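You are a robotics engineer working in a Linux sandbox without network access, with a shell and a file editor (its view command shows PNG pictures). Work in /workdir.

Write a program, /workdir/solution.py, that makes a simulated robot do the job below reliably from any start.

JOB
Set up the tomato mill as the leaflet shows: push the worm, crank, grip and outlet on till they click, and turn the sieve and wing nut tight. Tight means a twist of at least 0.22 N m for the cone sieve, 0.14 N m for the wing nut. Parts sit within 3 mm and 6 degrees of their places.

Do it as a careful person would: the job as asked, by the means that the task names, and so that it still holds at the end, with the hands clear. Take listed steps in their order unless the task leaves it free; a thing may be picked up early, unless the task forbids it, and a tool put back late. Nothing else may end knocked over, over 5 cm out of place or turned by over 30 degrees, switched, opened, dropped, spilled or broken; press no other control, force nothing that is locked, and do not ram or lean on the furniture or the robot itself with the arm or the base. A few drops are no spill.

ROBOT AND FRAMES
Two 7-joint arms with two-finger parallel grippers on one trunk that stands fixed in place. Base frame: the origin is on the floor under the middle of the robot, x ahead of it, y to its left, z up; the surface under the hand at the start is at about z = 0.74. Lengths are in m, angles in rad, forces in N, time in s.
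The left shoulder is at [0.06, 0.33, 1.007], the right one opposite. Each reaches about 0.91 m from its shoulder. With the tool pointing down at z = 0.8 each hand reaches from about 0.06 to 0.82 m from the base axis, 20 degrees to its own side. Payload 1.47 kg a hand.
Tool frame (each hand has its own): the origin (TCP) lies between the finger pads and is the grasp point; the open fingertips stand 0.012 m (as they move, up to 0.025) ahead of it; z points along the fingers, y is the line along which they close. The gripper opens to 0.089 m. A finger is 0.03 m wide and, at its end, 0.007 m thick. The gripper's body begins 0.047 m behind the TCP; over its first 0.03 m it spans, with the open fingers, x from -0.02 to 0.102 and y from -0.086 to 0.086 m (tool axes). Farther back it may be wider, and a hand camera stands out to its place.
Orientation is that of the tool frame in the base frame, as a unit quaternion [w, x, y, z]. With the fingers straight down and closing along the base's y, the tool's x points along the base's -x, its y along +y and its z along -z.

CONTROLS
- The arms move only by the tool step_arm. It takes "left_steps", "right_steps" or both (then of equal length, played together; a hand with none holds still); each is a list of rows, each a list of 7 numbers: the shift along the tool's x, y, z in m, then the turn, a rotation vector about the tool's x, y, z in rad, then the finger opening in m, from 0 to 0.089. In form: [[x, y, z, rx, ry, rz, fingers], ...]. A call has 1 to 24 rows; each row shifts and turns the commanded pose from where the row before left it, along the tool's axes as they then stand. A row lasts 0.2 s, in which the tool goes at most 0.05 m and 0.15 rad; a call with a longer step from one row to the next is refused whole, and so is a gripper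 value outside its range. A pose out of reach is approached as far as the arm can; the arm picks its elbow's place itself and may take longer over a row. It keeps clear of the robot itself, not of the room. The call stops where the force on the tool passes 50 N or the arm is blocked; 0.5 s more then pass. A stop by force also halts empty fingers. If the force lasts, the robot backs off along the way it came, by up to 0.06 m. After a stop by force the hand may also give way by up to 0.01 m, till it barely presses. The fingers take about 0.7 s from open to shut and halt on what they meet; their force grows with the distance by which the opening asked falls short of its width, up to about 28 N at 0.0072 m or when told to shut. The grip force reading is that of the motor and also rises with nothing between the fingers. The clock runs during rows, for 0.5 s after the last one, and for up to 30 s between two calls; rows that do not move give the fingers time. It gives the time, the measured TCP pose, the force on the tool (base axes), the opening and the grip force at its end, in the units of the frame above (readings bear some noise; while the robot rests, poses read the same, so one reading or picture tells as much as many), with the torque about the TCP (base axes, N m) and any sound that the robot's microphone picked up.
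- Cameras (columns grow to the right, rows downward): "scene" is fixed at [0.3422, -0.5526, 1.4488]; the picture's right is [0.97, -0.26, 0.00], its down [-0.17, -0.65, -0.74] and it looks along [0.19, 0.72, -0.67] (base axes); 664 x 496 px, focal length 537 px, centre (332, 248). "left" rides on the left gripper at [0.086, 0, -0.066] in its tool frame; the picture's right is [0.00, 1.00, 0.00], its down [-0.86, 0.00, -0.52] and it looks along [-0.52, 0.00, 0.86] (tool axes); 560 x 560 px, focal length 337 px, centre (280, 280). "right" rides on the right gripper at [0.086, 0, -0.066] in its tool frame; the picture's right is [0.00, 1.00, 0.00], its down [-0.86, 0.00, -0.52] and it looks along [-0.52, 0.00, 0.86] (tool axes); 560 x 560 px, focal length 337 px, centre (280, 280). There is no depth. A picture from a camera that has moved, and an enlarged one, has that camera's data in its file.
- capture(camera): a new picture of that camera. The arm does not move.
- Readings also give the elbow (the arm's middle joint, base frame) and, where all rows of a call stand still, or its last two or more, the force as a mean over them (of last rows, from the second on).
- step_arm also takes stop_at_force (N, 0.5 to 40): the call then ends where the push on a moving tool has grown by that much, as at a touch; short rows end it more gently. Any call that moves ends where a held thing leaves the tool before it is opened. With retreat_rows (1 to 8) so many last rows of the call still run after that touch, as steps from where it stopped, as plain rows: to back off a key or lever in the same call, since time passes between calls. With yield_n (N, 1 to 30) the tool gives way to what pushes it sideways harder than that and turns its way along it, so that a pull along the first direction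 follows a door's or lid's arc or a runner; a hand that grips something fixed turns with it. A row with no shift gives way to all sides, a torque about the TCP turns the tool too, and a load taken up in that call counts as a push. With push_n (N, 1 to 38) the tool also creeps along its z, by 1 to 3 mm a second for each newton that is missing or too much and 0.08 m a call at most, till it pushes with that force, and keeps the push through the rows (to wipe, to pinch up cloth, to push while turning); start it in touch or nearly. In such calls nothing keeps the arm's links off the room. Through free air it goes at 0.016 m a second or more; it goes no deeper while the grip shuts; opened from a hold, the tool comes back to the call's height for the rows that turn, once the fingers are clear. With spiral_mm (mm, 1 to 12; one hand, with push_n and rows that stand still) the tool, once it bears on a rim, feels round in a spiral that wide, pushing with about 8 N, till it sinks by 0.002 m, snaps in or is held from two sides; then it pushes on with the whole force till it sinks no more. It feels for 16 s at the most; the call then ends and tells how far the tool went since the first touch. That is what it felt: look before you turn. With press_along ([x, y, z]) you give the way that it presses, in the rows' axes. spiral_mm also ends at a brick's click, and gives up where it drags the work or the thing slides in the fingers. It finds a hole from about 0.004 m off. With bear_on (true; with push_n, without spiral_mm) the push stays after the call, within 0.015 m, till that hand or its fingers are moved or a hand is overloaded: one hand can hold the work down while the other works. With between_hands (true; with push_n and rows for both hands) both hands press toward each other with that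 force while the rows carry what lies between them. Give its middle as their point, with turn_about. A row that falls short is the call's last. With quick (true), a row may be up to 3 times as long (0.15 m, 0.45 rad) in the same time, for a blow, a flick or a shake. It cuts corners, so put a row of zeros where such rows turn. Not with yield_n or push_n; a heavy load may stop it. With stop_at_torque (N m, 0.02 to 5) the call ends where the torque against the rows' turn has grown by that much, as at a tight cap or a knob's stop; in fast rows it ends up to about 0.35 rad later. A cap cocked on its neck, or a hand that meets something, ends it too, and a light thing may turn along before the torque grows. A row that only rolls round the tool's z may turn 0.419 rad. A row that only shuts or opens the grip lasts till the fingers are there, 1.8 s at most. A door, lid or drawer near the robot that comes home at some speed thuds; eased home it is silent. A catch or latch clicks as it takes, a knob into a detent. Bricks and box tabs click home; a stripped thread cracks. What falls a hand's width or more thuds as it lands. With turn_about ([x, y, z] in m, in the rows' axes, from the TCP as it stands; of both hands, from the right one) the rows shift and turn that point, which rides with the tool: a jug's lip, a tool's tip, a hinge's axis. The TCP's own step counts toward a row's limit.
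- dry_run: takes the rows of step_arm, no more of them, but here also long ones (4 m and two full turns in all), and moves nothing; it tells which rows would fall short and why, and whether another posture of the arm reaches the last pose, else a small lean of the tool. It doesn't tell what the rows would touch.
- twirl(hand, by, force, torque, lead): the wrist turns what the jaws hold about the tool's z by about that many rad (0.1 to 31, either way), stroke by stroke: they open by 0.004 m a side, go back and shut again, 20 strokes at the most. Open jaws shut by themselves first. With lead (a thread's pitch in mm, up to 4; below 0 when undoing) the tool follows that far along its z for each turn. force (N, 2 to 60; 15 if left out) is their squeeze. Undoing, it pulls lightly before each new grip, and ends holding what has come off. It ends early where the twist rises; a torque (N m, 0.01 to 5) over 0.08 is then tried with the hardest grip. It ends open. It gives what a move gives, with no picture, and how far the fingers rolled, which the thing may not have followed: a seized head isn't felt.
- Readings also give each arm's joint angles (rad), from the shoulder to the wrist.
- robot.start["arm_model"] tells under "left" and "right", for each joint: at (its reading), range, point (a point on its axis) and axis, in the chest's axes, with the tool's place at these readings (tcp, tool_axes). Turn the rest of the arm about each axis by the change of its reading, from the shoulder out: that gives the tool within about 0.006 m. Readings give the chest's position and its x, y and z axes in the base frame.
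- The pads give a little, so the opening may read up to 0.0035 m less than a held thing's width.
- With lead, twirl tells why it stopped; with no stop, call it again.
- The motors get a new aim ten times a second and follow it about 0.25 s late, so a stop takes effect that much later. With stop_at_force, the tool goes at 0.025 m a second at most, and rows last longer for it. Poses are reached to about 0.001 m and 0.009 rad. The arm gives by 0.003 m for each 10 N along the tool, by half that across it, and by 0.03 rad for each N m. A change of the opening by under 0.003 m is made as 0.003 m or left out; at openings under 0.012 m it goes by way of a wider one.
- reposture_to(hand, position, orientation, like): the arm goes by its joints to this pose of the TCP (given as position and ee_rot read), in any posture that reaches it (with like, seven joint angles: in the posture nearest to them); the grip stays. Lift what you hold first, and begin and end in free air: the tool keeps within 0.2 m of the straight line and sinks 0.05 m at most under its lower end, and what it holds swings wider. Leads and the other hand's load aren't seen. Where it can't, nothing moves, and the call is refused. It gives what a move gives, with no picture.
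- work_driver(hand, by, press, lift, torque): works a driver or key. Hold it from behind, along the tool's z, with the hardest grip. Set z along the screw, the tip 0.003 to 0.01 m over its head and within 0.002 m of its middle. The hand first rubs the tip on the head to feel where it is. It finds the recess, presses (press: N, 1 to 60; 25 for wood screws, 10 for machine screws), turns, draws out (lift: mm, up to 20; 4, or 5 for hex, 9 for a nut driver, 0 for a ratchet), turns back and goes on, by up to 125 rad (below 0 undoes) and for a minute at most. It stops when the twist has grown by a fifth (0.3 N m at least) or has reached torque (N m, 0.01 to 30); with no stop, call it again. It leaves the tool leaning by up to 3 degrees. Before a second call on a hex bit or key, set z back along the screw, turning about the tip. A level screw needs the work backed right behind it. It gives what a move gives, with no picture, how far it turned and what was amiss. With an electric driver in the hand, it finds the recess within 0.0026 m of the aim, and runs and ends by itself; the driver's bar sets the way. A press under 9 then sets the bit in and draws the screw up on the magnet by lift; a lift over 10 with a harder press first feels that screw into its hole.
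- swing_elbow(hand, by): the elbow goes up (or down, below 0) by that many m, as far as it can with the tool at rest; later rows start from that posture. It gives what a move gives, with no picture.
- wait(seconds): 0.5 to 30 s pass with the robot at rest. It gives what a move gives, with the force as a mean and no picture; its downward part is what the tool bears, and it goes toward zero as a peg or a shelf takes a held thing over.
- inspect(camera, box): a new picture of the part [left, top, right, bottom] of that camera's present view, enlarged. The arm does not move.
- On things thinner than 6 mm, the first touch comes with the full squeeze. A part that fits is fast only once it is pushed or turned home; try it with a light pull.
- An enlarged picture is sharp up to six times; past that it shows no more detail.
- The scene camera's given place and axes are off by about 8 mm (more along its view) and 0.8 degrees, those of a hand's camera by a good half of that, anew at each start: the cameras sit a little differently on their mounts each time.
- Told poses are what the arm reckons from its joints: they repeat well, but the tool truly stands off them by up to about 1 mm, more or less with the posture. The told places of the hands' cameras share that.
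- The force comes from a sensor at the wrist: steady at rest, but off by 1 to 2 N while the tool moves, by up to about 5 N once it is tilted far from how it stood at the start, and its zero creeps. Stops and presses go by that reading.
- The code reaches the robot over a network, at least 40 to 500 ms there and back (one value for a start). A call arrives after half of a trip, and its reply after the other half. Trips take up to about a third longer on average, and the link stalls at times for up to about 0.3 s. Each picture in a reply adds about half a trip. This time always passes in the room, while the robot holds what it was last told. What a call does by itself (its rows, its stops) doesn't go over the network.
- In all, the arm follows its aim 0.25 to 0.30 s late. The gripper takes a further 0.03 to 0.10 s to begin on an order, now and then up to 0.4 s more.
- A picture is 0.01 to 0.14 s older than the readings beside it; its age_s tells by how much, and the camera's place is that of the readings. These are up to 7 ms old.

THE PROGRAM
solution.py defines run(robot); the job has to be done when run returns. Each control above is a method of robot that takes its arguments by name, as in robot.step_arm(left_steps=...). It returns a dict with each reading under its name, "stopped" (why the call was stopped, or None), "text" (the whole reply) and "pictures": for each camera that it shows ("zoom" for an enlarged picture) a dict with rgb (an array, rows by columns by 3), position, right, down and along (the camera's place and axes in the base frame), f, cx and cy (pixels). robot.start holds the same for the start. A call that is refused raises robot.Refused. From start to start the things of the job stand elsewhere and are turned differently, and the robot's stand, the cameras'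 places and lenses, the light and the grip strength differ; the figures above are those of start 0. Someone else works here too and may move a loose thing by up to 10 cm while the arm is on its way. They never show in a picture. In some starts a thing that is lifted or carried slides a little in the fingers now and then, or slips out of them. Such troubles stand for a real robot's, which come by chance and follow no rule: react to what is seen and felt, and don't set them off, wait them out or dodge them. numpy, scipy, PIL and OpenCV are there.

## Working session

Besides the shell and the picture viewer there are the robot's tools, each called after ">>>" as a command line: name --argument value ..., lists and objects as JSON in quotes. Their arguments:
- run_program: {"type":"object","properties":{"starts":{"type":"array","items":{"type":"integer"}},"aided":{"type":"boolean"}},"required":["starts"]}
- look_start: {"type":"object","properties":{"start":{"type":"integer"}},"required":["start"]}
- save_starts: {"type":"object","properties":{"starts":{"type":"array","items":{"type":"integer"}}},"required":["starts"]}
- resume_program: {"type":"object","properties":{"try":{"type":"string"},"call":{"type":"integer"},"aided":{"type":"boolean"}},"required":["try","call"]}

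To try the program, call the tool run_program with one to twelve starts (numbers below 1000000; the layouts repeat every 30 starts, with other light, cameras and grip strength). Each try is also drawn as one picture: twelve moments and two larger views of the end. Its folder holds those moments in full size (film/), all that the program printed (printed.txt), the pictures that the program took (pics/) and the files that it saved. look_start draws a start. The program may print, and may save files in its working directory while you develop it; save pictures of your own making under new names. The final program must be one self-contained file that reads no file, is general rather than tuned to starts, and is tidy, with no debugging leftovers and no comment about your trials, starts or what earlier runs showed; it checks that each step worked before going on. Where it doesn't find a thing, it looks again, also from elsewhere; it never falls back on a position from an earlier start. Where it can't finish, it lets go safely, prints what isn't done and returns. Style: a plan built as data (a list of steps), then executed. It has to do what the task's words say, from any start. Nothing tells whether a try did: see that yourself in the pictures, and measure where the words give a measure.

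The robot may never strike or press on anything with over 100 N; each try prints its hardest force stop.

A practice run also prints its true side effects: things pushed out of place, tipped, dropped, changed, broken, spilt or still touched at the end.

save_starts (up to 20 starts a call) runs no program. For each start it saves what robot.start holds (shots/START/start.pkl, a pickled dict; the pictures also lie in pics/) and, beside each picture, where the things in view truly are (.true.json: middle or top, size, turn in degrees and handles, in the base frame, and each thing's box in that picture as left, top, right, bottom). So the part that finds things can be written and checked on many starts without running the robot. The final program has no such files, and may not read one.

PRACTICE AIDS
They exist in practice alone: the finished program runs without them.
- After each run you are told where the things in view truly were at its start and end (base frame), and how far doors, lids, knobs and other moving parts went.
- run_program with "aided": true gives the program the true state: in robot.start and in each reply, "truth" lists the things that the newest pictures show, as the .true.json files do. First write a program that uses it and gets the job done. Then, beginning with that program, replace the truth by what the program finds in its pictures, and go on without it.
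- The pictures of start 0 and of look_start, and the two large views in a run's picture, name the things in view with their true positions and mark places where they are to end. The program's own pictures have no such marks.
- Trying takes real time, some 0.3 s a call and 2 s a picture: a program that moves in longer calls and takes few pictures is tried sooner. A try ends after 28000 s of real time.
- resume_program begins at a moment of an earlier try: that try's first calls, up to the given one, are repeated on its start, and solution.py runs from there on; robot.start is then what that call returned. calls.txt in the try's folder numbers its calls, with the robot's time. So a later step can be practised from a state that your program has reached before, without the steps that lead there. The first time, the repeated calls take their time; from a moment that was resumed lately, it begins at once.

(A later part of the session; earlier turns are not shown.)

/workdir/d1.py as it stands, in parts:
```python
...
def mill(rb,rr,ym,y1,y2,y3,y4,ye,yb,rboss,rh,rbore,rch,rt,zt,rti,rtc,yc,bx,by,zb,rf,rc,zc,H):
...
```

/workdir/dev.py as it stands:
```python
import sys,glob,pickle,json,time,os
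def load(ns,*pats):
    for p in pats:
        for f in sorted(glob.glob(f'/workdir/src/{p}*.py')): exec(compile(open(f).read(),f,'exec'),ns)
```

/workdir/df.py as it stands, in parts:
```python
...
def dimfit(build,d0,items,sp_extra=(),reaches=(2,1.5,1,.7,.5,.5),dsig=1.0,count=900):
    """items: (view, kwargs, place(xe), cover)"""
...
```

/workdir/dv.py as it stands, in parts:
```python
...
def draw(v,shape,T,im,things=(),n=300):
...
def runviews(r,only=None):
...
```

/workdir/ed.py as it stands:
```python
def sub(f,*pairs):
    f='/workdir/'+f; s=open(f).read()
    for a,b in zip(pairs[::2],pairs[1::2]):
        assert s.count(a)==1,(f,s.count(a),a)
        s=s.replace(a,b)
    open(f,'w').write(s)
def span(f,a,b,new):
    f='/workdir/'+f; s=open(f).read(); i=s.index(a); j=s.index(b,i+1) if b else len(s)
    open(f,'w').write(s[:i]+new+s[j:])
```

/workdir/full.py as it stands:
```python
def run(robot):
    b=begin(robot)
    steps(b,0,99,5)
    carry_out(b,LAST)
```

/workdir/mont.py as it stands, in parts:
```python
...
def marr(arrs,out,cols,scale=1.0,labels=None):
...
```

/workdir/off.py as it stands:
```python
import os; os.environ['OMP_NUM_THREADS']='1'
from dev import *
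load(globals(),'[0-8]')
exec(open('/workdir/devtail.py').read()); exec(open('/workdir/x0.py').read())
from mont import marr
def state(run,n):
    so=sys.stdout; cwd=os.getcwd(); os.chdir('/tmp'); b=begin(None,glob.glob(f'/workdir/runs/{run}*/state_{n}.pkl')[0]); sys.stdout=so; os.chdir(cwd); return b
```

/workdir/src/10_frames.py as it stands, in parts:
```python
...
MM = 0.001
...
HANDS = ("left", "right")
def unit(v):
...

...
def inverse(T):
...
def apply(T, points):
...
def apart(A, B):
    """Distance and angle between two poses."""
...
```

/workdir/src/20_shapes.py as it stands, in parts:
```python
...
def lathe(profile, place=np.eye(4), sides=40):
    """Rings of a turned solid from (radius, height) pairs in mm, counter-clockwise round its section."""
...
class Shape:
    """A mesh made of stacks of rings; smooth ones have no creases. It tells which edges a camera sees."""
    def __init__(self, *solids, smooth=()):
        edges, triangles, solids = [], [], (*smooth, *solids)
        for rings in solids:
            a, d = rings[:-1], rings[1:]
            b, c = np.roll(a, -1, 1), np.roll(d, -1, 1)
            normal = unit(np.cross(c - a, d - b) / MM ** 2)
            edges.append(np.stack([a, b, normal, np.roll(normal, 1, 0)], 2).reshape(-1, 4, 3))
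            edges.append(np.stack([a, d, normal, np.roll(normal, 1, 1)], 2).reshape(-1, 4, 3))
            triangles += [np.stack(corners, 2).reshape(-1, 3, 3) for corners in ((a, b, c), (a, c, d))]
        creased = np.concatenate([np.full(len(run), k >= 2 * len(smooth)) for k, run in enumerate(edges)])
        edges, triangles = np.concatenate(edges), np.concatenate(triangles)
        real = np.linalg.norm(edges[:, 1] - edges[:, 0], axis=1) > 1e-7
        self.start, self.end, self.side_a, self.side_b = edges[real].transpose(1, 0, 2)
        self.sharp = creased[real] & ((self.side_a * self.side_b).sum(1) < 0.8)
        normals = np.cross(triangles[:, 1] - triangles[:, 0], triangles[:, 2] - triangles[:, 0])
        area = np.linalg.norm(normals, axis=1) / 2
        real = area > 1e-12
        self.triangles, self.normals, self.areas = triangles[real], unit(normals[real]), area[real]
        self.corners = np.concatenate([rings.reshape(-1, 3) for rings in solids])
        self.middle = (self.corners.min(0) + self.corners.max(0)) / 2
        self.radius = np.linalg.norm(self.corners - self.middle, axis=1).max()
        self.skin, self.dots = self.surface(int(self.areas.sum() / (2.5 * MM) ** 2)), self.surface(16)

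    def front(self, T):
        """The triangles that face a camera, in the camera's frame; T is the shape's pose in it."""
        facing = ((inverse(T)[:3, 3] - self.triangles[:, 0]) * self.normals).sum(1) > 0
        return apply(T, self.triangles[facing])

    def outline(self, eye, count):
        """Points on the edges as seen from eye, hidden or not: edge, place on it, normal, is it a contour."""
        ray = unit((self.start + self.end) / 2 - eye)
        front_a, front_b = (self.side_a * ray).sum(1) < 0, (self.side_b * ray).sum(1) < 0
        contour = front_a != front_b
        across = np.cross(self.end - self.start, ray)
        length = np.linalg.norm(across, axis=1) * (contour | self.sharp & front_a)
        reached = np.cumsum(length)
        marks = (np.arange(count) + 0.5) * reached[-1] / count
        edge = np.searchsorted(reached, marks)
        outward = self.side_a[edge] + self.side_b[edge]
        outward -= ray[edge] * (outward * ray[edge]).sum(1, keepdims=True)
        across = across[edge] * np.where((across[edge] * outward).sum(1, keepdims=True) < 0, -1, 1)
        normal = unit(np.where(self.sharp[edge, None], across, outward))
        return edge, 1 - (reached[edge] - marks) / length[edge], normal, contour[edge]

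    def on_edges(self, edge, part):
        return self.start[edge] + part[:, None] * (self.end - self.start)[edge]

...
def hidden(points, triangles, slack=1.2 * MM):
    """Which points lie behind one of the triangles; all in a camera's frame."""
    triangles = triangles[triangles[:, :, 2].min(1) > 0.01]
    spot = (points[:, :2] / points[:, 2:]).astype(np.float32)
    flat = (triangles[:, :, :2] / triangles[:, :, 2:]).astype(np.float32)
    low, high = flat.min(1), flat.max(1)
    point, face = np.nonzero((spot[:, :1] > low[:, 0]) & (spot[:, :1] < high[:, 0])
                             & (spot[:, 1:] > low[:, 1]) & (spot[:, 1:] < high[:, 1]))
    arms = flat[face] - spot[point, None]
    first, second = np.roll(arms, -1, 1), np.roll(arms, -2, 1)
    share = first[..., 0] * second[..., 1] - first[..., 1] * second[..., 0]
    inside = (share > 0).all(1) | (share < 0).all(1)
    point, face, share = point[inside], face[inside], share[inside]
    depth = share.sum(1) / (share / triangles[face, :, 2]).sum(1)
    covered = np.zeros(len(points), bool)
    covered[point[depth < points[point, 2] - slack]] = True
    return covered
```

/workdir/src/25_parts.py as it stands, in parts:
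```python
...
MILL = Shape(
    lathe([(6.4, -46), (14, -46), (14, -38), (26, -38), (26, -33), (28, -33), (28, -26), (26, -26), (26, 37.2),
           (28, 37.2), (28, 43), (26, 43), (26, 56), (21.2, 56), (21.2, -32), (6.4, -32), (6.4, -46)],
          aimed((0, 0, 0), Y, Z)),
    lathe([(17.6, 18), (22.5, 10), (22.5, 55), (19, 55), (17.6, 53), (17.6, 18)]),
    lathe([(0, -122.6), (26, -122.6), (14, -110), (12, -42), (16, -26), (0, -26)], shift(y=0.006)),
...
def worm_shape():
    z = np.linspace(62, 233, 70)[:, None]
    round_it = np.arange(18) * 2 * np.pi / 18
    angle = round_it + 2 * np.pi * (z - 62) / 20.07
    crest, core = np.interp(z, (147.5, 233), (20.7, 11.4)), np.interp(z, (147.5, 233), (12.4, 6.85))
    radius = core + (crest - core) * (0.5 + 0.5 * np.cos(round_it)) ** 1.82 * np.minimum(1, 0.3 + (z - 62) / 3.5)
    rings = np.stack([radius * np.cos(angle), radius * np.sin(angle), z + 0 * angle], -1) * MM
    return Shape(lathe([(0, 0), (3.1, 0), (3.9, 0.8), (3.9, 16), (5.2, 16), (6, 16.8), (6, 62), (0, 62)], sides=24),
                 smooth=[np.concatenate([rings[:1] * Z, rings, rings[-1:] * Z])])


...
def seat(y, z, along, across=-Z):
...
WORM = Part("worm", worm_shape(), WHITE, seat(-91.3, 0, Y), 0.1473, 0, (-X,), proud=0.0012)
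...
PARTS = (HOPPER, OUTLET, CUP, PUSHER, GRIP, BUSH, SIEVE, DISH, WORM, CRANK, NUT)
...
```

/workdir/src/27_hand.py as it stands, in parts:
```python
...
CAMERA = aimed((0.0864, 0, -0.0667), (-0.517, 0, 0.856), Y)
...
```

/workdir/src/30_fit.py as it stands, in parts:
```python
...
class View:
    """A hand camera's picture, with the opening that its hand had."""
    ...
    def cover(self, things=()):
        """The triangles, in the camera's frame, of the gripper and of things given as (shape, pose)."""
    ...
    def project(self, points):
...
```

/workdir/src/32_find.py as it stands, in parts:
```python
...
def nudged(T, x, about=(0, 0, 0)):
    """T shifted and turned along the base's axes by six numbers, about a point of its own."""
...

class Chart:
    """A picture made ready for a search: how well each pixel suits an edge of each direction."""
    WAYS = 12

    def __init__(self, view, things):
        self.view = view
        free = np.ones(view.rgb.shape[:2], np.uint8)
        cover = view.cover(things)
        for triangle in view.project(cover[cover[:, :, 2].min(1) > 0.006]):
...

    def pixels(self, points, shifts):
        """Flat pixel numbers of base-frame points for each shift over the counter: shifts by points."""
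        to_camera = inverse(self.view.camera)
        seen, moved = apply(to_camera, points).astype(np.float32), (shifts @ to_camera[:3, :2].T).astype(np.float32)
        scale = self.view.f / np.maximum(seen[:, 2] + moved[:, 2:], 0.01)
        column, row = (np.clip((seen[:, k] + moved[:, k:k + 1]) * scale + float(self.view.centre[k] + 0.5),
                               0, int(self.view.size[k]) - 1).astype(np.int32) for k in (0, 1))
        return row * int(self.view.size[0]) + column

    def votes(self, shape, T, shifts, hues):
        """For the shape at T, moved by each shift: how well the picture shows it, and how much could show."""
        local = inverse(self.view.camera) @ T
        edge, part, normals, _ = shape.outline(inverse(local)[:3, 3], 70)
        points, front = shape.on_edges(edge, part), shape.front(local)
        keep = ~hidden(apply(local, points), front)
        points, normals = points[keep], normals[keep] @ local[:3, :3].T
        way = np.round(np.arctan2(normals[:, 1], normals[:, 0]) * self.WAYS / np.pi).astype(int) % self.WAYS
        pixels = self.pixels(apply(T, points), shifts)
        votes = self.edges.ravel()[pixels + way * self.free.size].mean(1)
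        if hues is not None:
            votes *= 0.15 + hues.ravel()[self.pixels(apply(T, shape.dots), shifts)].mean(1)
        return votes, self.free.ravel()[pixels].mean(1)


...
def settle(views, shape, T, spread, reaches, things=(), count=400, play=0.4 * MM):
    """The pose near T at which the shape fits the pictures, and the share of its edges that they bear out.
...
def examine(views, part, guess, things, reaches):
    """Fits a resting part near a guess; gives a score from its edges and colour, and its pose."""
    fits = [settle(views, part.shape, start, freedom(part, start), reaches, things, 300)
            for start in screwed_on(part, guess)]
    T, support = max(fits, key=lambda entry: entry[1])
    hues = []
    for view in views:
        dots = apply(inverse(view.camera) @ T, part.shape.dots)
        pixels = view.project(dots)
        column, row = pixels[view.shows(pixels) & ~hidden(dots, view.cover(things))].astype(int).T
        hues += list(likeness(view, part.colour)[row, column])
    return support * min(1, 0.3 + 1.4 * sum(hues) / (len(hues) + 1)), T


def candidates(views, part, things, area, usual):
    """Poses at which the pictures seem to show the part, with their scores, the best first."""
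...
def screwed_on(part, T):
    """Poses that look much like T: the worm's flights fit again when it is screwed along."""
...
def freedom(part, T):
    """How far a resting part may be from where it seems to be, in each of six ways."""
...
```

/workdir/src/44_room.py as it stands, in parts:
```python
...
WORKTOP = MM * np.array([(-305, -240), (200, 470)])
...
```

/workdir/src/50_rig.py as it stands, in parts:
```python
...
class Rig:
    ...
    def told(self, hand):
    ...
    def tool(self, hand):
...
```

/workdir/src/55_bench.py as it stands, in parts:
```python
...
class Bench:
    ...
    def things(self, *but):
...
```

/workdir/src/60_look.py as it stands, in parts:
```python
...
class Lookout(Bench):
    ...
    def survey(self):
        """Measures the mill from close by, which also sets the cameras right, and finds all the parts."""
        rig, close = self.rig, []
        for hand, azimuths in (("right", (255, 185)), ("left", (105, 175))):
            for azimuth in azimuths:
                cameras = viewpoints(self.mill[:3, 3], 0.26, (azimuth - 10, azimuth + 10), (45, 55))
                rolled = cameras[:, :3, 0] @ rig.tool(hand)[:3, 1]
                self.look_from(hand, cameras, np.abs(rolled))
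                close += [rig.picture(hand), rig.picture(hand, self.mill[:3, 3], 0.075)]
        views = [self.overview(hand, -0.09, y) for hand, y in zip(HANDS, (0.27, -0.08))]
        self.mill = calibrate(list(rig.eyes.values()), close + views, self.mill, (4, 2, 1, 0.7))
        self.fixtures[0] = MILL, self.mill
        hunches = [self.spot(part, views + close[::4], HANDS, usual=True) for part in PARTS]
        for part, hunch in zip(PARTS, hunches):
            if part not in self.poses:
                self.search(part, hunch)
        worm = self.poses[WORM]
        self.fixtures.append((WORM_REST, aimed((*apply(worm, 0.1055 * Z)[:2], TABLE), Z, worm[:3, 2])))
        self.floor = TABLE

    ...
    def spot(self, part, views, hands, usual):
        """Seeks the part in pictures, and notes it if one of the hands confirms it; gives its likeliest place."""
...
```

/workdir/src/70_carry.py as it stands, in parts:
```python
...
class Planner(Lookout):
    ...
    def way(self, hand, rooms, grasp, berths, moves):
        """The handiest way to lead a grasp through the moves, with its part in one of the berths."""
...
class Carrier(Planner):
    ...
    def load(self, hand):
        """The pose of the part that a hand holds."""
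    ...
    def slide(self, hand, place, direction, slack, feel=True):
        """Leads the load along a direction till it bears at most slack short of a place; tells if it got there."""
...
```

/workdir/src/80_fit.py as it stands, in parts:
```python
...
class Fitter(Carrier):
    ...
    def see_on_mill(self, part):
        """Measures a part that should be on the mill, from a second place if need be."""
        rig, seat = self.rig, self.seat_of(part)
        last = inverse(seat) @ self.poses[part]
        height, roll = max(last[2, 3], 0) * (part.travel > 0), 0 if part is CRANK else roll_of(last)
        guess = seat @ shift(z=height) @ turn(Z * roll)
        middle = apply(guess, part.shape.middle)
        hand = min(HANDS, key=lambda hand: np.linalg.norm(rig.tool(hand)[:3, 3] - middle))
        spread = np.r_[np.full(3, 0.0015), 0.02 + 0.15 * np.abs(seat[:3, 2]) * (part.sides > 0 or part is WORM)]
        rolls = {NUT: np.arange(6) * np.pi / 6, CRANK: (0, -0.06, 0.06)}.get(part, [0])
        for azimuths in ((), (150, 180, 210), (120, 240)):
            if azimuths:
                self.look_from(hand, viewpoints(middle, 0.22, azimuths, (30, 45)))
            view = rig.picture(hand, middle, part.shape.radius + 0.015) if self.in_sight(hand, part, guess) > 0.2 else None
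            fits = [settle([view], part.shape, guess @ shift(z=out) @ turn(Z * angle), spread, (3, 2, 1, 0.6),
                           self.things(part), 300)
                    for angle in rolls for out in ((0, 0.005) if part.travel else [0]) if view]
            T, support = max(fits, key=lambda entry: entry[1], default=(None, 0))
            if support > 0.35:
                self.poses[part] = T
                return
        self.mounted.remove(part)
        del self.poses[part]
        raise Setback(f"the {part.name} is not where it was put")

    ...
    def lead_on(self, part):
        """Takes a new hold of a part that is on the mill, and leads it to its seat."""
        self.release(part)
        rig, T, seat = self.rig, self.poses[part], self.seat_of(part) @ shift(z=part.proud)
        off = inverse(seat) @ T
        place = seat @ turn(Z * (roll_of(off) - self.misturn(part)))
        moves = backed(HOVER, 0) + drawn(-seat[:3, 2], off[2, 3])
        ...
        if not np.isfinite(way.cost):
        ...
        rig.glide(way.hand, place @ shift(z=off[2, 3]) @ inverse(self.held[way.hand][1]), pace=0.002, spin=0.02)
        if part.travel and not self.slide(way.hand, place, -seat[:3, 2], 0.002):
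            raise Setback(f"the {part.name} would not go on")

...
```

```bash
cd /workdir && for s in 1 2 3; do ./lg 047_start$s 170 | grep -E "^\[" | sed -n '/pick (worm/,$p' | grep -vE "close_look right|glance"; done; python mont.py v/m1.png 4 0.8 runs/047_start3/*worm*.jpg runs/047_start1/*on_worm*.jpg
```

```text
[ 39] > pick (worm Way(0.22 left w40 tilt90 at [-209. 42. -104.] z [-0.25 0.01 -0.97]))
[ 45] close_look left worm 0.54 [396.63 428.45 766.8 ] moved [1.04 0.3 ]
[ 57] load worm 0.47906981724511183 change in tool [-0.1 -0.03 -0. -0.19 0.03 -0.21] middle [-202.47 158.35 -63.78]
[ 57] TRUTH white worm [-201.4 157.1 -64.02] yaw -142.0 tilt 90 {}
[ 57] > line_up (left .)
[ 61] load worm 0.43756828011820764 change in tool [-0.25 0.04 0.13 0.16 -0.02 -0.08] middle [ 0.3 182.89 -0. ]
[ 61] TRUTH white worm [ 0.6 182.1 -0.02] yaw -180.0 tilt 90 {}
[ 63] < line_up (left .) . cpu 5.2
[ 63] > slide (left . . .)
[ 66] < slide (left . . .) True cpu 0.0
[ 66] > lead_on (worm)
[ 69] on mill worm 0.44 99 [-1.81 -0.15 57.1 ] tilt 1.6 roll -29.8 middle [-0.37 82.25 -1.46]
[ 69] TRUTH white worm [ 0.6 81.1 -2.02] yaw 176.0 tilt 92 {}
[ 69] < best_way ((. .) . ((. .) (. .) (. .)) (worm)) Way(0.05 left w38 tilt90 at [ 0. -34. 2.] z [ 0.25 -0.03 -0.97]) cpu 0.1
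[ 76] load worm 0.4451032266907443 change in tool [-0.18 0.2 0.79 0.26 -0.89 0.31] middle [ 0.14 81.6 -1.72]
[ 76] TRUTH white worm [ 0.6 81.1 -2.02] yaw 175.0 tilt 92 {}
[ 76] SNAPSHOT worm FAILED real 393s cpu 160s
[ 41] > pick (worm Way(0.23 left w40 tilt90 at [-258. 50. -105.] z [-0.27 0.01 -0.96]))
[ 47] close_look left worm 0.5 [398.15 386.46 765.39] moved [0.94 0.44]
[ 49] close_look left worm 0.51 [398.18 386. 765.89] moved [1.56 0.42]
[ 59] load worm 0.486256745655666 change in tool [ 0.16 0.28 -0.57 0.52 -0.33 -0.02] middle [-251.97 166.7 -62.92]
[ 59] TRUTH white worm [-252.71 166.46 -63.48] yaw 177.0 tilt 90 {}
[ 59] > line_up (left .)
[ 64] load worm 0.47871642875449294 change in tool [-0.03 0.04 0.57 0.27 0.38 0.01] middle [ 0.29 184.99 -0.09]
[ 64] TRUTH white worm [ -0.71 184.46 0.52] yaw 180.0 tilt 90 {}
[ 66] < line_up (left .) . cpu 3.9
[ 66] > slide (left . . .)
[ 69] < slide (left . . .) True cpu 0.0
[ 69] > lead_on (worm)
[ 75] on mill worm 0.44 84 [-1.99 -0.43 51.49] tilt 1.9 roll -32.6 middle [-0.64 76.63 -1.73]
[ 75] TRUTH white worm [-0.71 76.46 -0.48] yaw 177.0 tilt 92 {}
[ 75] < best_way ((. .) . ((. .) (. .) (. .)) (worm)) Way(0.06 left w38 tilt90 at [ 0. -40. 2.] z [ 0.3 -0.03 -0.95]) cpu 0.2
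[ 82] load worm 0.5076018983182788 change in tool [-0.81 -0.02 -0.04 -0.02 -0.06 0.09] middle [-0.4 77.69 -2.06]
[ 82] TRUTH white worm [-0.71 76.46 -0.48] yaw 177.0 tilt 92 {}
[ 82] SNAPSHOT worm FAILED real 422s cpu 167s
[ 69] > pick (worm Way(0.27 left w40 tilt90 at [-226. 8. -104.] z [-0.26 -0.04 -0.96]))
[ 73] close_look left worm 0.49 [304.11 240.19 765.93] moved [1.18 0.52]
[ 75] close_look left worm 0.48 [304.97 235.44 765.89] moved [ 5.68 89.28]
[ 84] load worm 0.44756439993184954 change in tool [-0.34 0.15 -0.43 0.23 0.22 -0.18] middle [-245.95 120.54 -62.24]
[ 84] TRUTH white worm [-247.06 121.13 -62.43] yaw 140.0 tilt 90 {}
[ 84] > line_up (left .)
[ 88] load worm 0.4533149063314065 change in tool [ 0. -0. 0.14 0.43 0.02 0.13] middle [ 0.19 184.62 0.09]
[ 88] TRUTH white worm [ -0.06 185.13 -0.43] yaw -180.0 tilt 90 {}
[ 89] < line_up (left .) . cpu 3.1
[ 89] > slide (left . . .)
[ 94] < slide (left . . .) True cpu 0.0
[ 94] > lead_on (worm)
[100] on mill worm 0.42 69 [-0.15 -1.85 52.94] tilt 1.4 roll -17.1 middle [ 0.47 78.1 -2.24]
[100] TRUTH white worm [-1.06 76.13 -1.43] yaw 176.0 tilt 92 {}
[100] < best_way ((. .) . ((. .) (. .) (. .)) (worm)) Way(0.08 left w38 tilt90 at [ 2. -38. 0.] z [ 0.04 -0.02 -1. ]) cpu 0.2
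[107] load worm 0.5329657923672467 change in tool [ 0.11 -0.17 -0.27 -0.15 0.62 0.85] middle [ 0. 77.46 -1.6 ]
[107] TRUTH white worm [-1.06 76.13 -0.43] yaw 175.0 tilt 92 {}
[107] SNAPSHOT worm FAILED real 459s cpu 161s
```

View /workdir/v/m1.png

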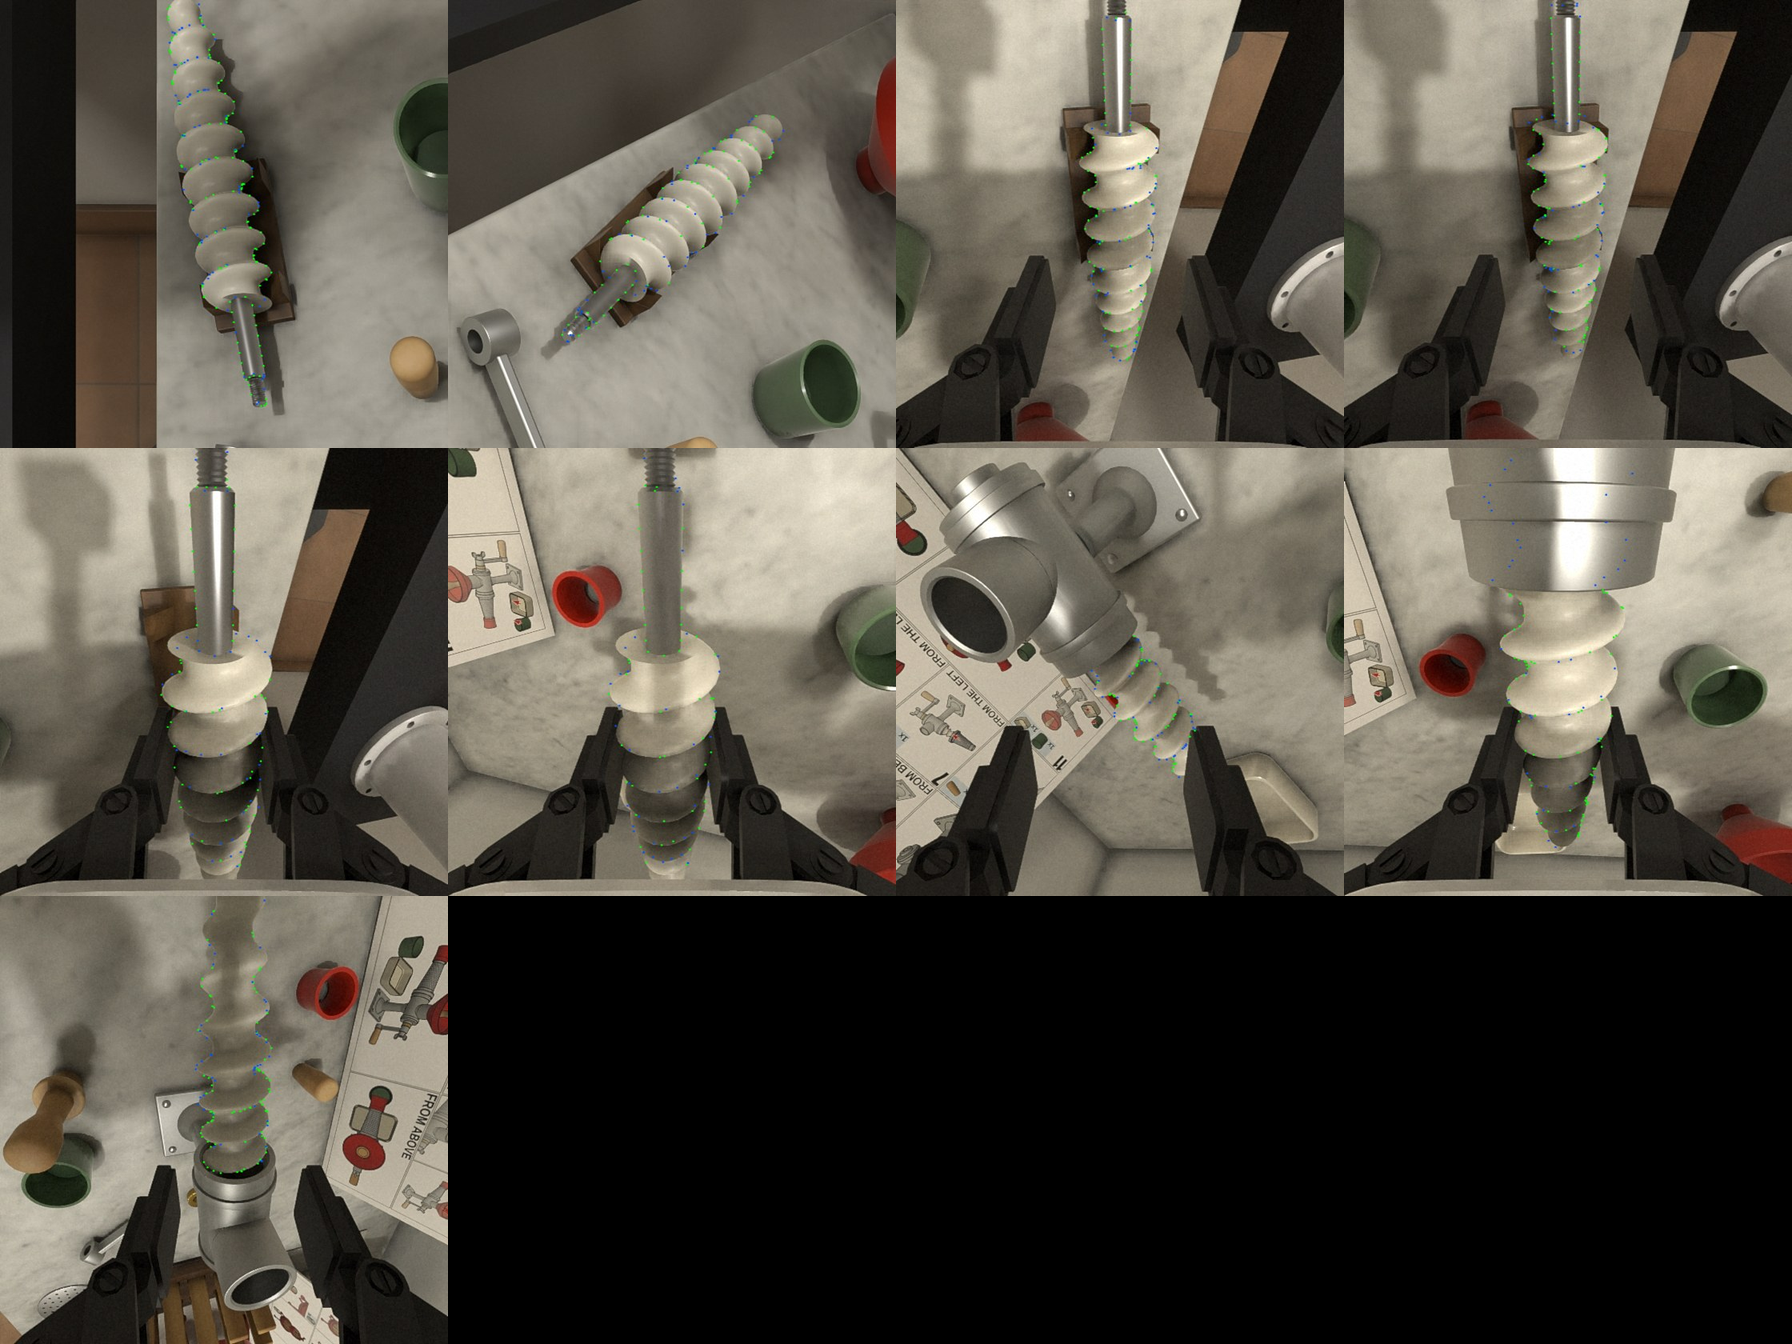

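```bash
cd /workdir && python - <<'E'
from ed import *
span('src/20_shapes.py','    def outline','    def on_edges','''    def outline(self, eye, count):
        """Points on the edges as seen from eye, hidden or not: edge, place on it, normal, is it a contour."""
        front_a, front_b = self.side_a @ eye > self.planes[0], self.side_b @ eye > self.planes[1]
        contour = front_a != front_b
        edges = np.flatnonzero(contour | self.sharp & front_a)
        ray = unit((self.start[edges] + self.end[edges]) / 2 - eye)
        across = np.cross(self.end[edges] - self.start[edges], ray)
        outward = self.side_a[edges] + self.side_b[edges]
        outward -= ray * (outward * ray).sum(1, keepdims=True)
        across *= np.where((across * outward).sum(1, keepdims=True) < 0, -1, 1)
        normal = unit(np.where(self.sharp[edges, None], across, outward))
        length = (across * normal).sum(1) + 1e-12
        reached = np.cumsum(length)
        marks = (np.arange(count) + 0.5) * reached[-1] / count
        on = np.searchsorted(reached, marks)
        return edges[on], 1 - (reached[on] - marks) / length[on], normal[on], contour[edges[on]]

''')
sub('src/20_shapes.py','''        self.sharp = creased''','''        self.planes = (self.side_a * self.start).sum(1), (self.side_b * self.start).sum(1)
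        self.sharp = creased''','''        facing = ((inverse(T)[:3, 3] - self.triangles[:, 0]) * self.normals).sum(1) > 0
        return apply(T, self.triangles[facing])''','''        facing = self.normals @ inverse(T)[:3, 3] > self.heights
        return apply(T, self.triangles[facing].reshape(-1, 3)).reshape(-1, 3, 3)''',
'''        self.corners = np''','''        self.heights = (self.normals * self.triangles[:, 0]).sum(1)
        self.corners = np''')
sub('src/20_shapes.py',"self.planes = (self.side_a * self.start).sum(1), (self.side_b * self.start).sum(1)","self.planes = [(side * (self.start + self.end) / 2).sum(1) for side in (self.side_a, self.side_b)]")
E
cat > t15.py <<'E'
from df import *
import pickle
items=[];Ts=[]
for s,ns in ((1,(37,45)),(2,(39,47)),(3,(37,52,73))):
    V=runviews(f'047_start{s}'); S=pickle.load(open(sorted(glob.glob(f'runs/047_start{s}/state_[34]?.pkl'))[0],'rb'))
    for n in ns: Ts.append((V[n],S['poses']['worm'],()))
    S=pickle.load(open(f'runs/047_start{s}/state_{ {1:76,2:82,3:107}[s]}.pkl','rb'))
    n=max(V.keys()); v=V[{1:76,2:82,3:107}[s]]; Ts.append((v,v.tool@S['held']['left'][1],[(MILL,S['mill'])]))
def worm(z0,z1,pitch,zc,c0,c1,k0,k1,p,e0,el,zs,rs):
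    z = np.linspace(z0, z1, 150)[:, None]
    round_it = np.arange(16) * 2 * np.pi / 16
    angle = round_it + 2 * np.pi * (z - 62) / pitch
    crest, core = np.interp(z, (zc, 233), (c0,c1)), np.interp(z, (zc, 233), (k0,k1))
    radius = core + (crest - core) * (0.5 + 0.5 * np.cos(round_it)) ** p * np.minimum(1, e0 + (z - z0) / el)
    rings = np.stack([radius * np.cos(angle), radius * np.sin(angle), z + 0 * angle], -1) * MM
    return Shape(lathe([(0, 0), (3.1, 0), (3.9, 0.8), (3.9, zs), (5.2, zs), (rs, zs+.8), (rs, z0), (0, z0)], sides=24),
                 smooth=[np.concatenate([rings[:1] * Z, rings, rings[-1:] * Z])])
it=[(v,dict(el=3.5),(lambda v,T,k:lambda x:inverse(v.camera)@nudged(T,x[6*k:6*k+6],(0,0,.12)))(v,T,k),v.cover(th)) for k,(v,T,th) in enumerate(Ts)]
d,x=dimfit(worm,dict(z0=62,z1=233,pitch=20.07,zc=147.5,c0=20.5,c1=11.3,k0=12.4,k1=6.85,p=1.82,e0=.5,zs=16,rs=6),it,np.tile((.001,.001,.001,.02,.1,.02),len(Ts))); print(x.reshape(-1,6)*1000)
sh=worm(el=3.5,**d); ims=[]
for k,(v,T,th) in enumerate(Ts):
    T=nudged(T,x[6*k:6*k+6],(0,0,.12)); ims.append(draw(v,sh,T,v.rgb.copy(),th,900))
    print(np.array([settle([v],sh,A,freedom(WORM,A),(2,1,.7),th,600)[1] for A in screwed_on(WORM,T)]))
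marr([ims[k] for k in (0,1,2,4,6,7)],'v/m1.png',3,1.1)
E
python t15.py
```

```text
worm {'z0': 61.75, 'z1': 232.46, 'pitch': 19.99, 'zc': 147.52, 'c0': 20.55, 'c1': 10.91, 'k0': 12.32, 'k1': 6.49, 'p': 1.9, 'e0': 1.11, 'zs': 15.35, 'rs': 6.04}
[[  0.07   0.12  -0.06   3.2  -21.22  -3.18]
 [  0.83   0.78   0.95   3.78  58.45  -1.8 ]
 [ -0.21   0.63   0.12  -0.1   52.61  -3.68]
 [ -0.11   0.55  -0.39   4.1   23.38  -2.19]
 [  0.3   -0.01   0.22  -6.08 -63.48  -0.09]
 [ -0.02   0.06   0.17   0.6  -56.7    3.17]
 [ -0.08   0.46  -0.38   1.38  14.44  -2.39]
 [  0.38   1.06   0.85  13.5  -73.21   0.62]
 [  0.44  -0.8    0.32  -1.44 -18.38   1.67]
 [  0.12  -0.08   0.32   3.52 -34.55  -0.14]]
[0.4  0.43 0.49 0.54 0.62 0.53 0.46 0.44 0.38]
[0.32 0.4  0.47 0.6  0.65 0.59 0.51 0.43 0.44]
[0.35 0.38 0.46 0.57 0.59 0.49 0.46 0.4  0.38]
[0.39 0.41 0.45 0.51 0.61 0.53 0.43 0.4  0.36]
[0.5  0.51 0.57 0.58 0.61 0.54 0.52 0.44 0.36]
[0.5  0.49 0.58 0.59 0.62 0.6  0.56 0.51 0.47]
[0.41 0.45 0.48 0.56 0.68 0.55 0.49 0.45 0.39]
[0.38 0.4  0.47 0.56 0.64 0.58 0.46 0.43 0.35]
[0.44 0.49 0.55 0.57 0.61 0.54 0.5  0.44 0.36]
[0.53 0.52 0.6  0.66 0.66 0.62 0.54 0.5  0.49]
```

View /workdir/v/m1.png

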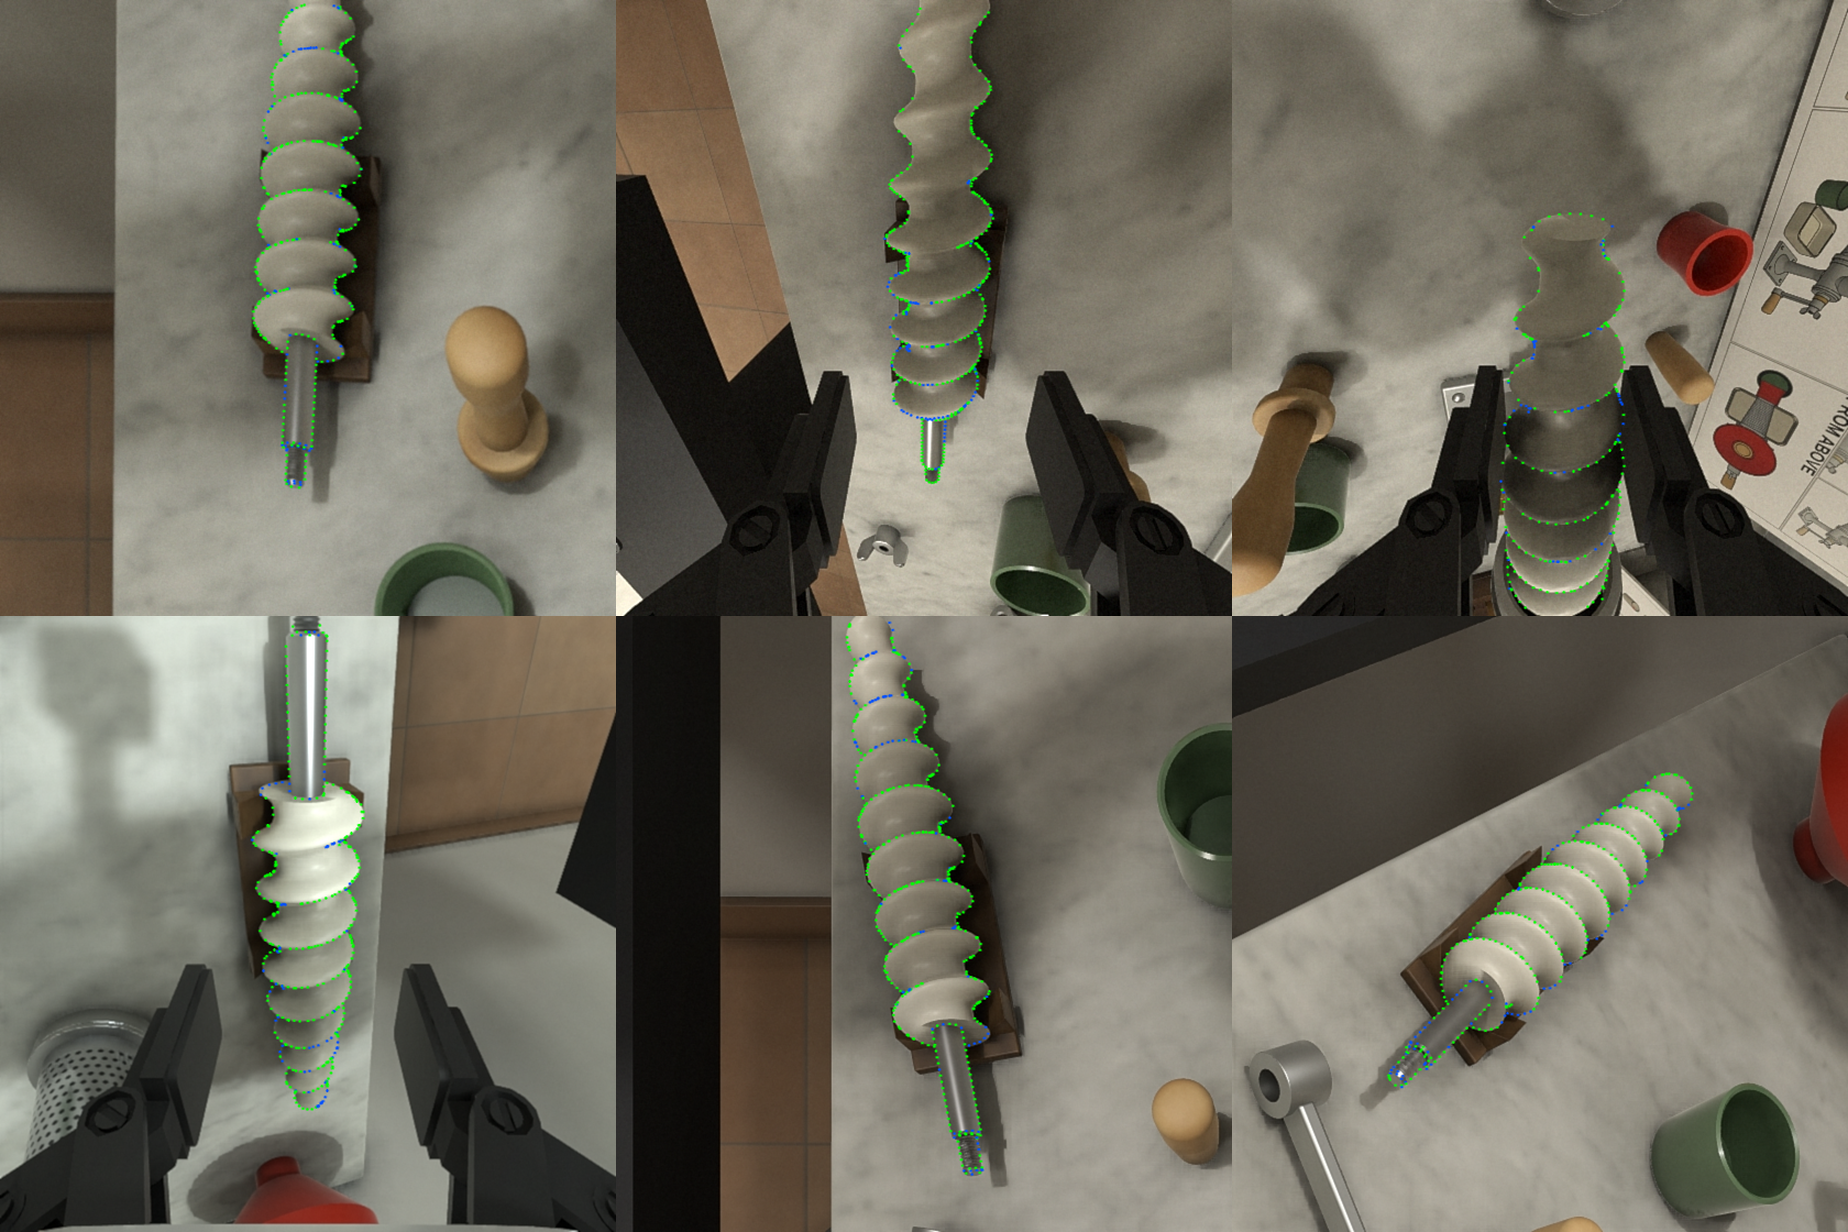

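```bash
cd /workdir && python - <<'E'
from ed import *
span('src/25_parts.py','    z = np.linspace(62','    rings = np','''    z = np.linspace(61.8, 232.5, 150)[:, None]
    round_it = np.arange(16) * 2 * np.pi / 16
    angle = round_it + 2 * np.pi * (z - 62) / 20
    crest, core = np.interp(z, (147.5, 233), (20.55, 10.9)), np.interp(z, (147.5, 233), (12.3, 6.5))
    radius = core + (crest - core) * (0.5 + 0.5 * np.cos(round_it)) ** 1.9
''')
sub('src/25_parts.py','(3.9, 16), (5.2, 16), (6, 16.8)','(3.9, 15.4), (5.2, 15.4), (6, 16.2)')
E
cat > prof.py <<'E'
from off import *
import dv,cProfile,pstats
b=state('047_start3',39); V=dv.runviews('047_start3'); print(list(V))
ns=list(V); views=[V[n] for n in (ns[10],ns[11],ns[2],ns[6])]
views=[View(dict(rgb=v.rgb,position=(v.told@CAMERA)[:3,3],along=(v.told@CAMERA)[:3,2],right=(v.told@CAMERA)[:3,0],f=v.f,cx=v.centre[0]+.5,cy=v.centre[1]+.5),v.eye,v.gap) for v in views]
true=dict(b.poses); b.poses={}; b.fixtures=b.fixtures[:2]
def go():
    for part in PARTS:
        t=time.time(); c=candidates(views,part,b.things(part),b.mill[:2,3]+WORKTOP,True); b.poses[part]=true[part]
        print(part.name,'%.1f'%(time.time()-t),[(round(float(s),2),int(apart(T,true[part])[0]*1000)) for s,T in c])
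cProfile.run('go()','/tmp/p'); pstats.Stats('/tmp/p').sort_stats('tottime').print_stats(12)
E
python prof.py | cut -c1-150 | grep -v '^$'
```

```text
[1, 2, 5, 6, 11, 12, 17, 18, 21, 22, 25, 28, 29, 30, 31, 32, 33, 34, 35, 36, 37, 38, 39, 46, 47, 48, 49, 50, 51, 52, 53, 58, 63, 69, 73, 74, 75, 76, 7
hopper 2.1 [(0.75, 1)]
outlet 1.8 [(0.81, 1)]
cup 2.4 [(0.54, 2)]
pusher 1.6 [(0.7, 0)]
grip 3.2 [(0.71, 0)]
bush 1.5 [(0.62, 0)]
sieve 3.0 [(0.53, 0)]
dish 13.2 [(0.78, 1)]
worm 39.9 [(0.62, 0)]
crank 25.4 [(0.5, 0)]
wing nut 7.3 [(0.47, 0), (0.3, 250), (0.23, 140), (0.22, 273)]
Thu Dec 24 06:45:55 2026    /tmp/p
         5545635 function calls (5544577 primitive calls) in 101.410 seconds
   Ordered by: internal time
   List reduced from 276 to 12 due to restriction <12>
   ncalls  tottime  percall  cumtime  percall filename:lineno(function)
    11866   17.015    0.001   74.112    0.006 /workdir/src/32_find.py:46(votes)
   194344   12.714    0.000   12.714    0.000 {method 'reduce' of 'numpy.ufunc' objects}
    12274   10.582    0.001   24.511    0.002 /workdir/src/20_shapes.py:103(hidden)
    71328    7.984    0.000   11.204    0.000 /workdir/src/32_find.py:42(<genexpr>)
    23776    7.366    0.000   20.188    0.001 /workdir/src/32_find.py:37(pixels)
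     5675    4.801    0.001    4.801    0.001 {built-in method numpy.array}
    24866    4.716    0.000    4.716    0.000 {method 'nonzero' of 'numpy.ndarray' objects}
     1164    4.198    0.004    4.198    0.004 {GaussianBlur}
    12218    3.432    0.000    7.887    0.001 /workdir/src/20_shapes.py:60(outline)
       44    2.657    0.060   13.577    0.309 /workdir/src/32_find.py:21(__init__)
    83183    2.162    0.000    2.219    0.000 /workdir/src/10_frames.py:39(apply)
       11    1.851    0.168   78.693    7.154 /workdir/src/32_find.py:61(sweep)
```

```bash
cd /workdir && python - <<'E'
from ed import *
sub('src/20_shapes.py','''    triangles = triangles[triangles[:, :, 2].min(1) > 0.01]
''','''    triangles = triangles[functools.reduce(np.minimum, triangles[:, :, 2].T) > 0.01]
''','''    low, high = flat.min(1), flat.max(1)
    point, face = np.nonzero((spot[:, :1] > low[:, 0]) & (spot[:, :1] < high[:, 0])
                             & (spot[:, 1:] > low[:, 1]) & (spot[:, 1:] < high[:, 1]))
''','''    corners = np.ascontiguousarray(flat.transpose(1, 2, 0))
    (left, top), (right, bottom), x, y = corners.min(0), corners.max(0), spot[:, :1], spot[:, 1:]
    point, face = np.divmod(np.flatnonzero((x > left) & (x < right) & (y > top) & (y < bottom)), max(len(flat), 1))
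''')
span('src/32_find.py','class Chart','    def pixels','''WAYS = 12   # edges are told apart by so many directions


@functools.lru_cache(maxsize=4)
def edge_maps(view):
    """How well each pixel suits an edge of each direction, beyond the clutter round it."""
    slope, maps = view.slope(1), []
    size = (slope ** 2).sum(-1)
    for angle in np.arange(WAYS) * np.pi / WAYS:
        square_on = (slope @ np.float32([np.cos(angle), np.sin(angle)])) ** 2 / (size + 1e-9)
        near = cv2.GaussianBlur(cv2.dilate(square_on ** 6 * size / (size + 3), np.ones((3, 3))), (0, 0), 0.8)
        maps.append(near - 0.6 * cv2.GaussianBlur(near, (0, 0), 7))
    return np.array(maps)


class Chart:
    """A picture made ready for a search: its edges, without those of the things that are known."""

    def __init__(self, view, things):
        self.view = view
        free = np.ones(view.rgb.shape[:2], np.uint8)
        cover = view.cover(things)
        for triangle in np.round(view.project(cover[cover[:, :, 2].min(1) > 0.006])).astype(np.int32):
            cv2.fillConvexPoly(free, triangle, 0)
        self.free = cv2.erode(free, np.ones((7, 7)), borderValue=0).astype(np.float32)
        self.edges = edge_maps(view) * self.free

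''')
sub('src/32_find.py',"* self.WAYS / np.pi).astype(int) % self.WAYS","* WAYS / np.pi).astype(np.int32) % WAYS","self.edges.ravel()[pixels + way * self.free.size]","self.edges.take(pixels + way * self.free.size)","hues.ravel()[self.pixels(apply(T, shape.dots), shifts)]","hues.take(self.pixels(apply(T, shape.dots), shifts))","self.free.ravel()[pixels]","self.free.take(pixels[:, ::2])")
sub('src/60_look.py',"views + close[::4], HANDS","views + close[::4] * bool(part.shape.radius < 0.05), HANDS")
sub('src/32_find.py',"reaches, things, 300)\n            for start in screwed_on","reaches, things, 600 if part is WORM else 300)\n            for start in screwed_on")
sub('src/80_fit.py',"CRANK: (0, -0.06, 0.06)}","CRANK: (0, -0.06, 0.06), WORM: np.arange(8) * np.pi / 4}","((0, 0.005) if part.travel else [0])","((0, 0.005) if part.travel and part is not WORM else [0])",
"self.slide(way.hand, place, -seat[:3, 2], 0.002)","self.slide(way.hand, place, -seat[:3, 2], 0.005 if part is WORM else 0.002)")
sub('prof.py',"candidates(views,","candidates(views[:4 if part.shape.radius<0.05 else 2],")
E
python prof.py | cut -c1-150 | grep -v '^$' | head -22;  ./mk.sh "x0.py full.py"
```

```text
[1, 2, 5, 6, 11, 12, 17, 18, 21, 22, 25, 28, 29, 30, 31, 32, 33, 34, 35, 36, 37, 38, 39, 46, 47, 48, 49, 50, 51, 52, 53, 58, 63, 69, 73, 74, 75, 76, 7
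hopper 0.5 [(0.72, 0)]
outlet 1.4 [(0.81, 1)]
cup 0.6 [(0.54, 2)]
pusher 0.2 [(0.61, 0)]
grip 0.6 [(0.71, 0)]
bush 0.4 [(0.62, 0)]
sieve 0.5 [(0.46, 0)]
dish 4.4 [(0.85, 1)]
worm 18.4 [(0.64, 1)]
crank 13.7 [(0.52, 1), (0.32, 506), (0.25, 577), (0.21, 508)]
wing nut 7.5 [(0.47, 0), (0.22, 273), (0.21, 143)]
Thu Dec 24 06:47:09 2026    /tmp/p
         2684574 function calls (2683828 primitive calls) in 48.199 seconds
   Ordered by: internal time
   List reduced from 279 to 12 due to restriction <12>
   ncalls  tottime  percall  cumtime  percall filename:lineno(function)
    19539    6.566    0.000    6.566    0.000 {method 'take' of 'numpy.ndarray' objects}
     6807    5.108    0.001    8.785    0.001 /workdir/src/20_shapes.py:103(hidden)
    39174    4.950    0.000    7.001    0.000 /workdir/src/32_find.py:49(<genexpr>)
    13058    4.428    0.000   12.448    0.001 /workdir/src/32_find.py:44(pixels)
   103237    3.749    0.000    3.749    0.000 {method 'reduce' of 'numpy.ufunc' objects}
```

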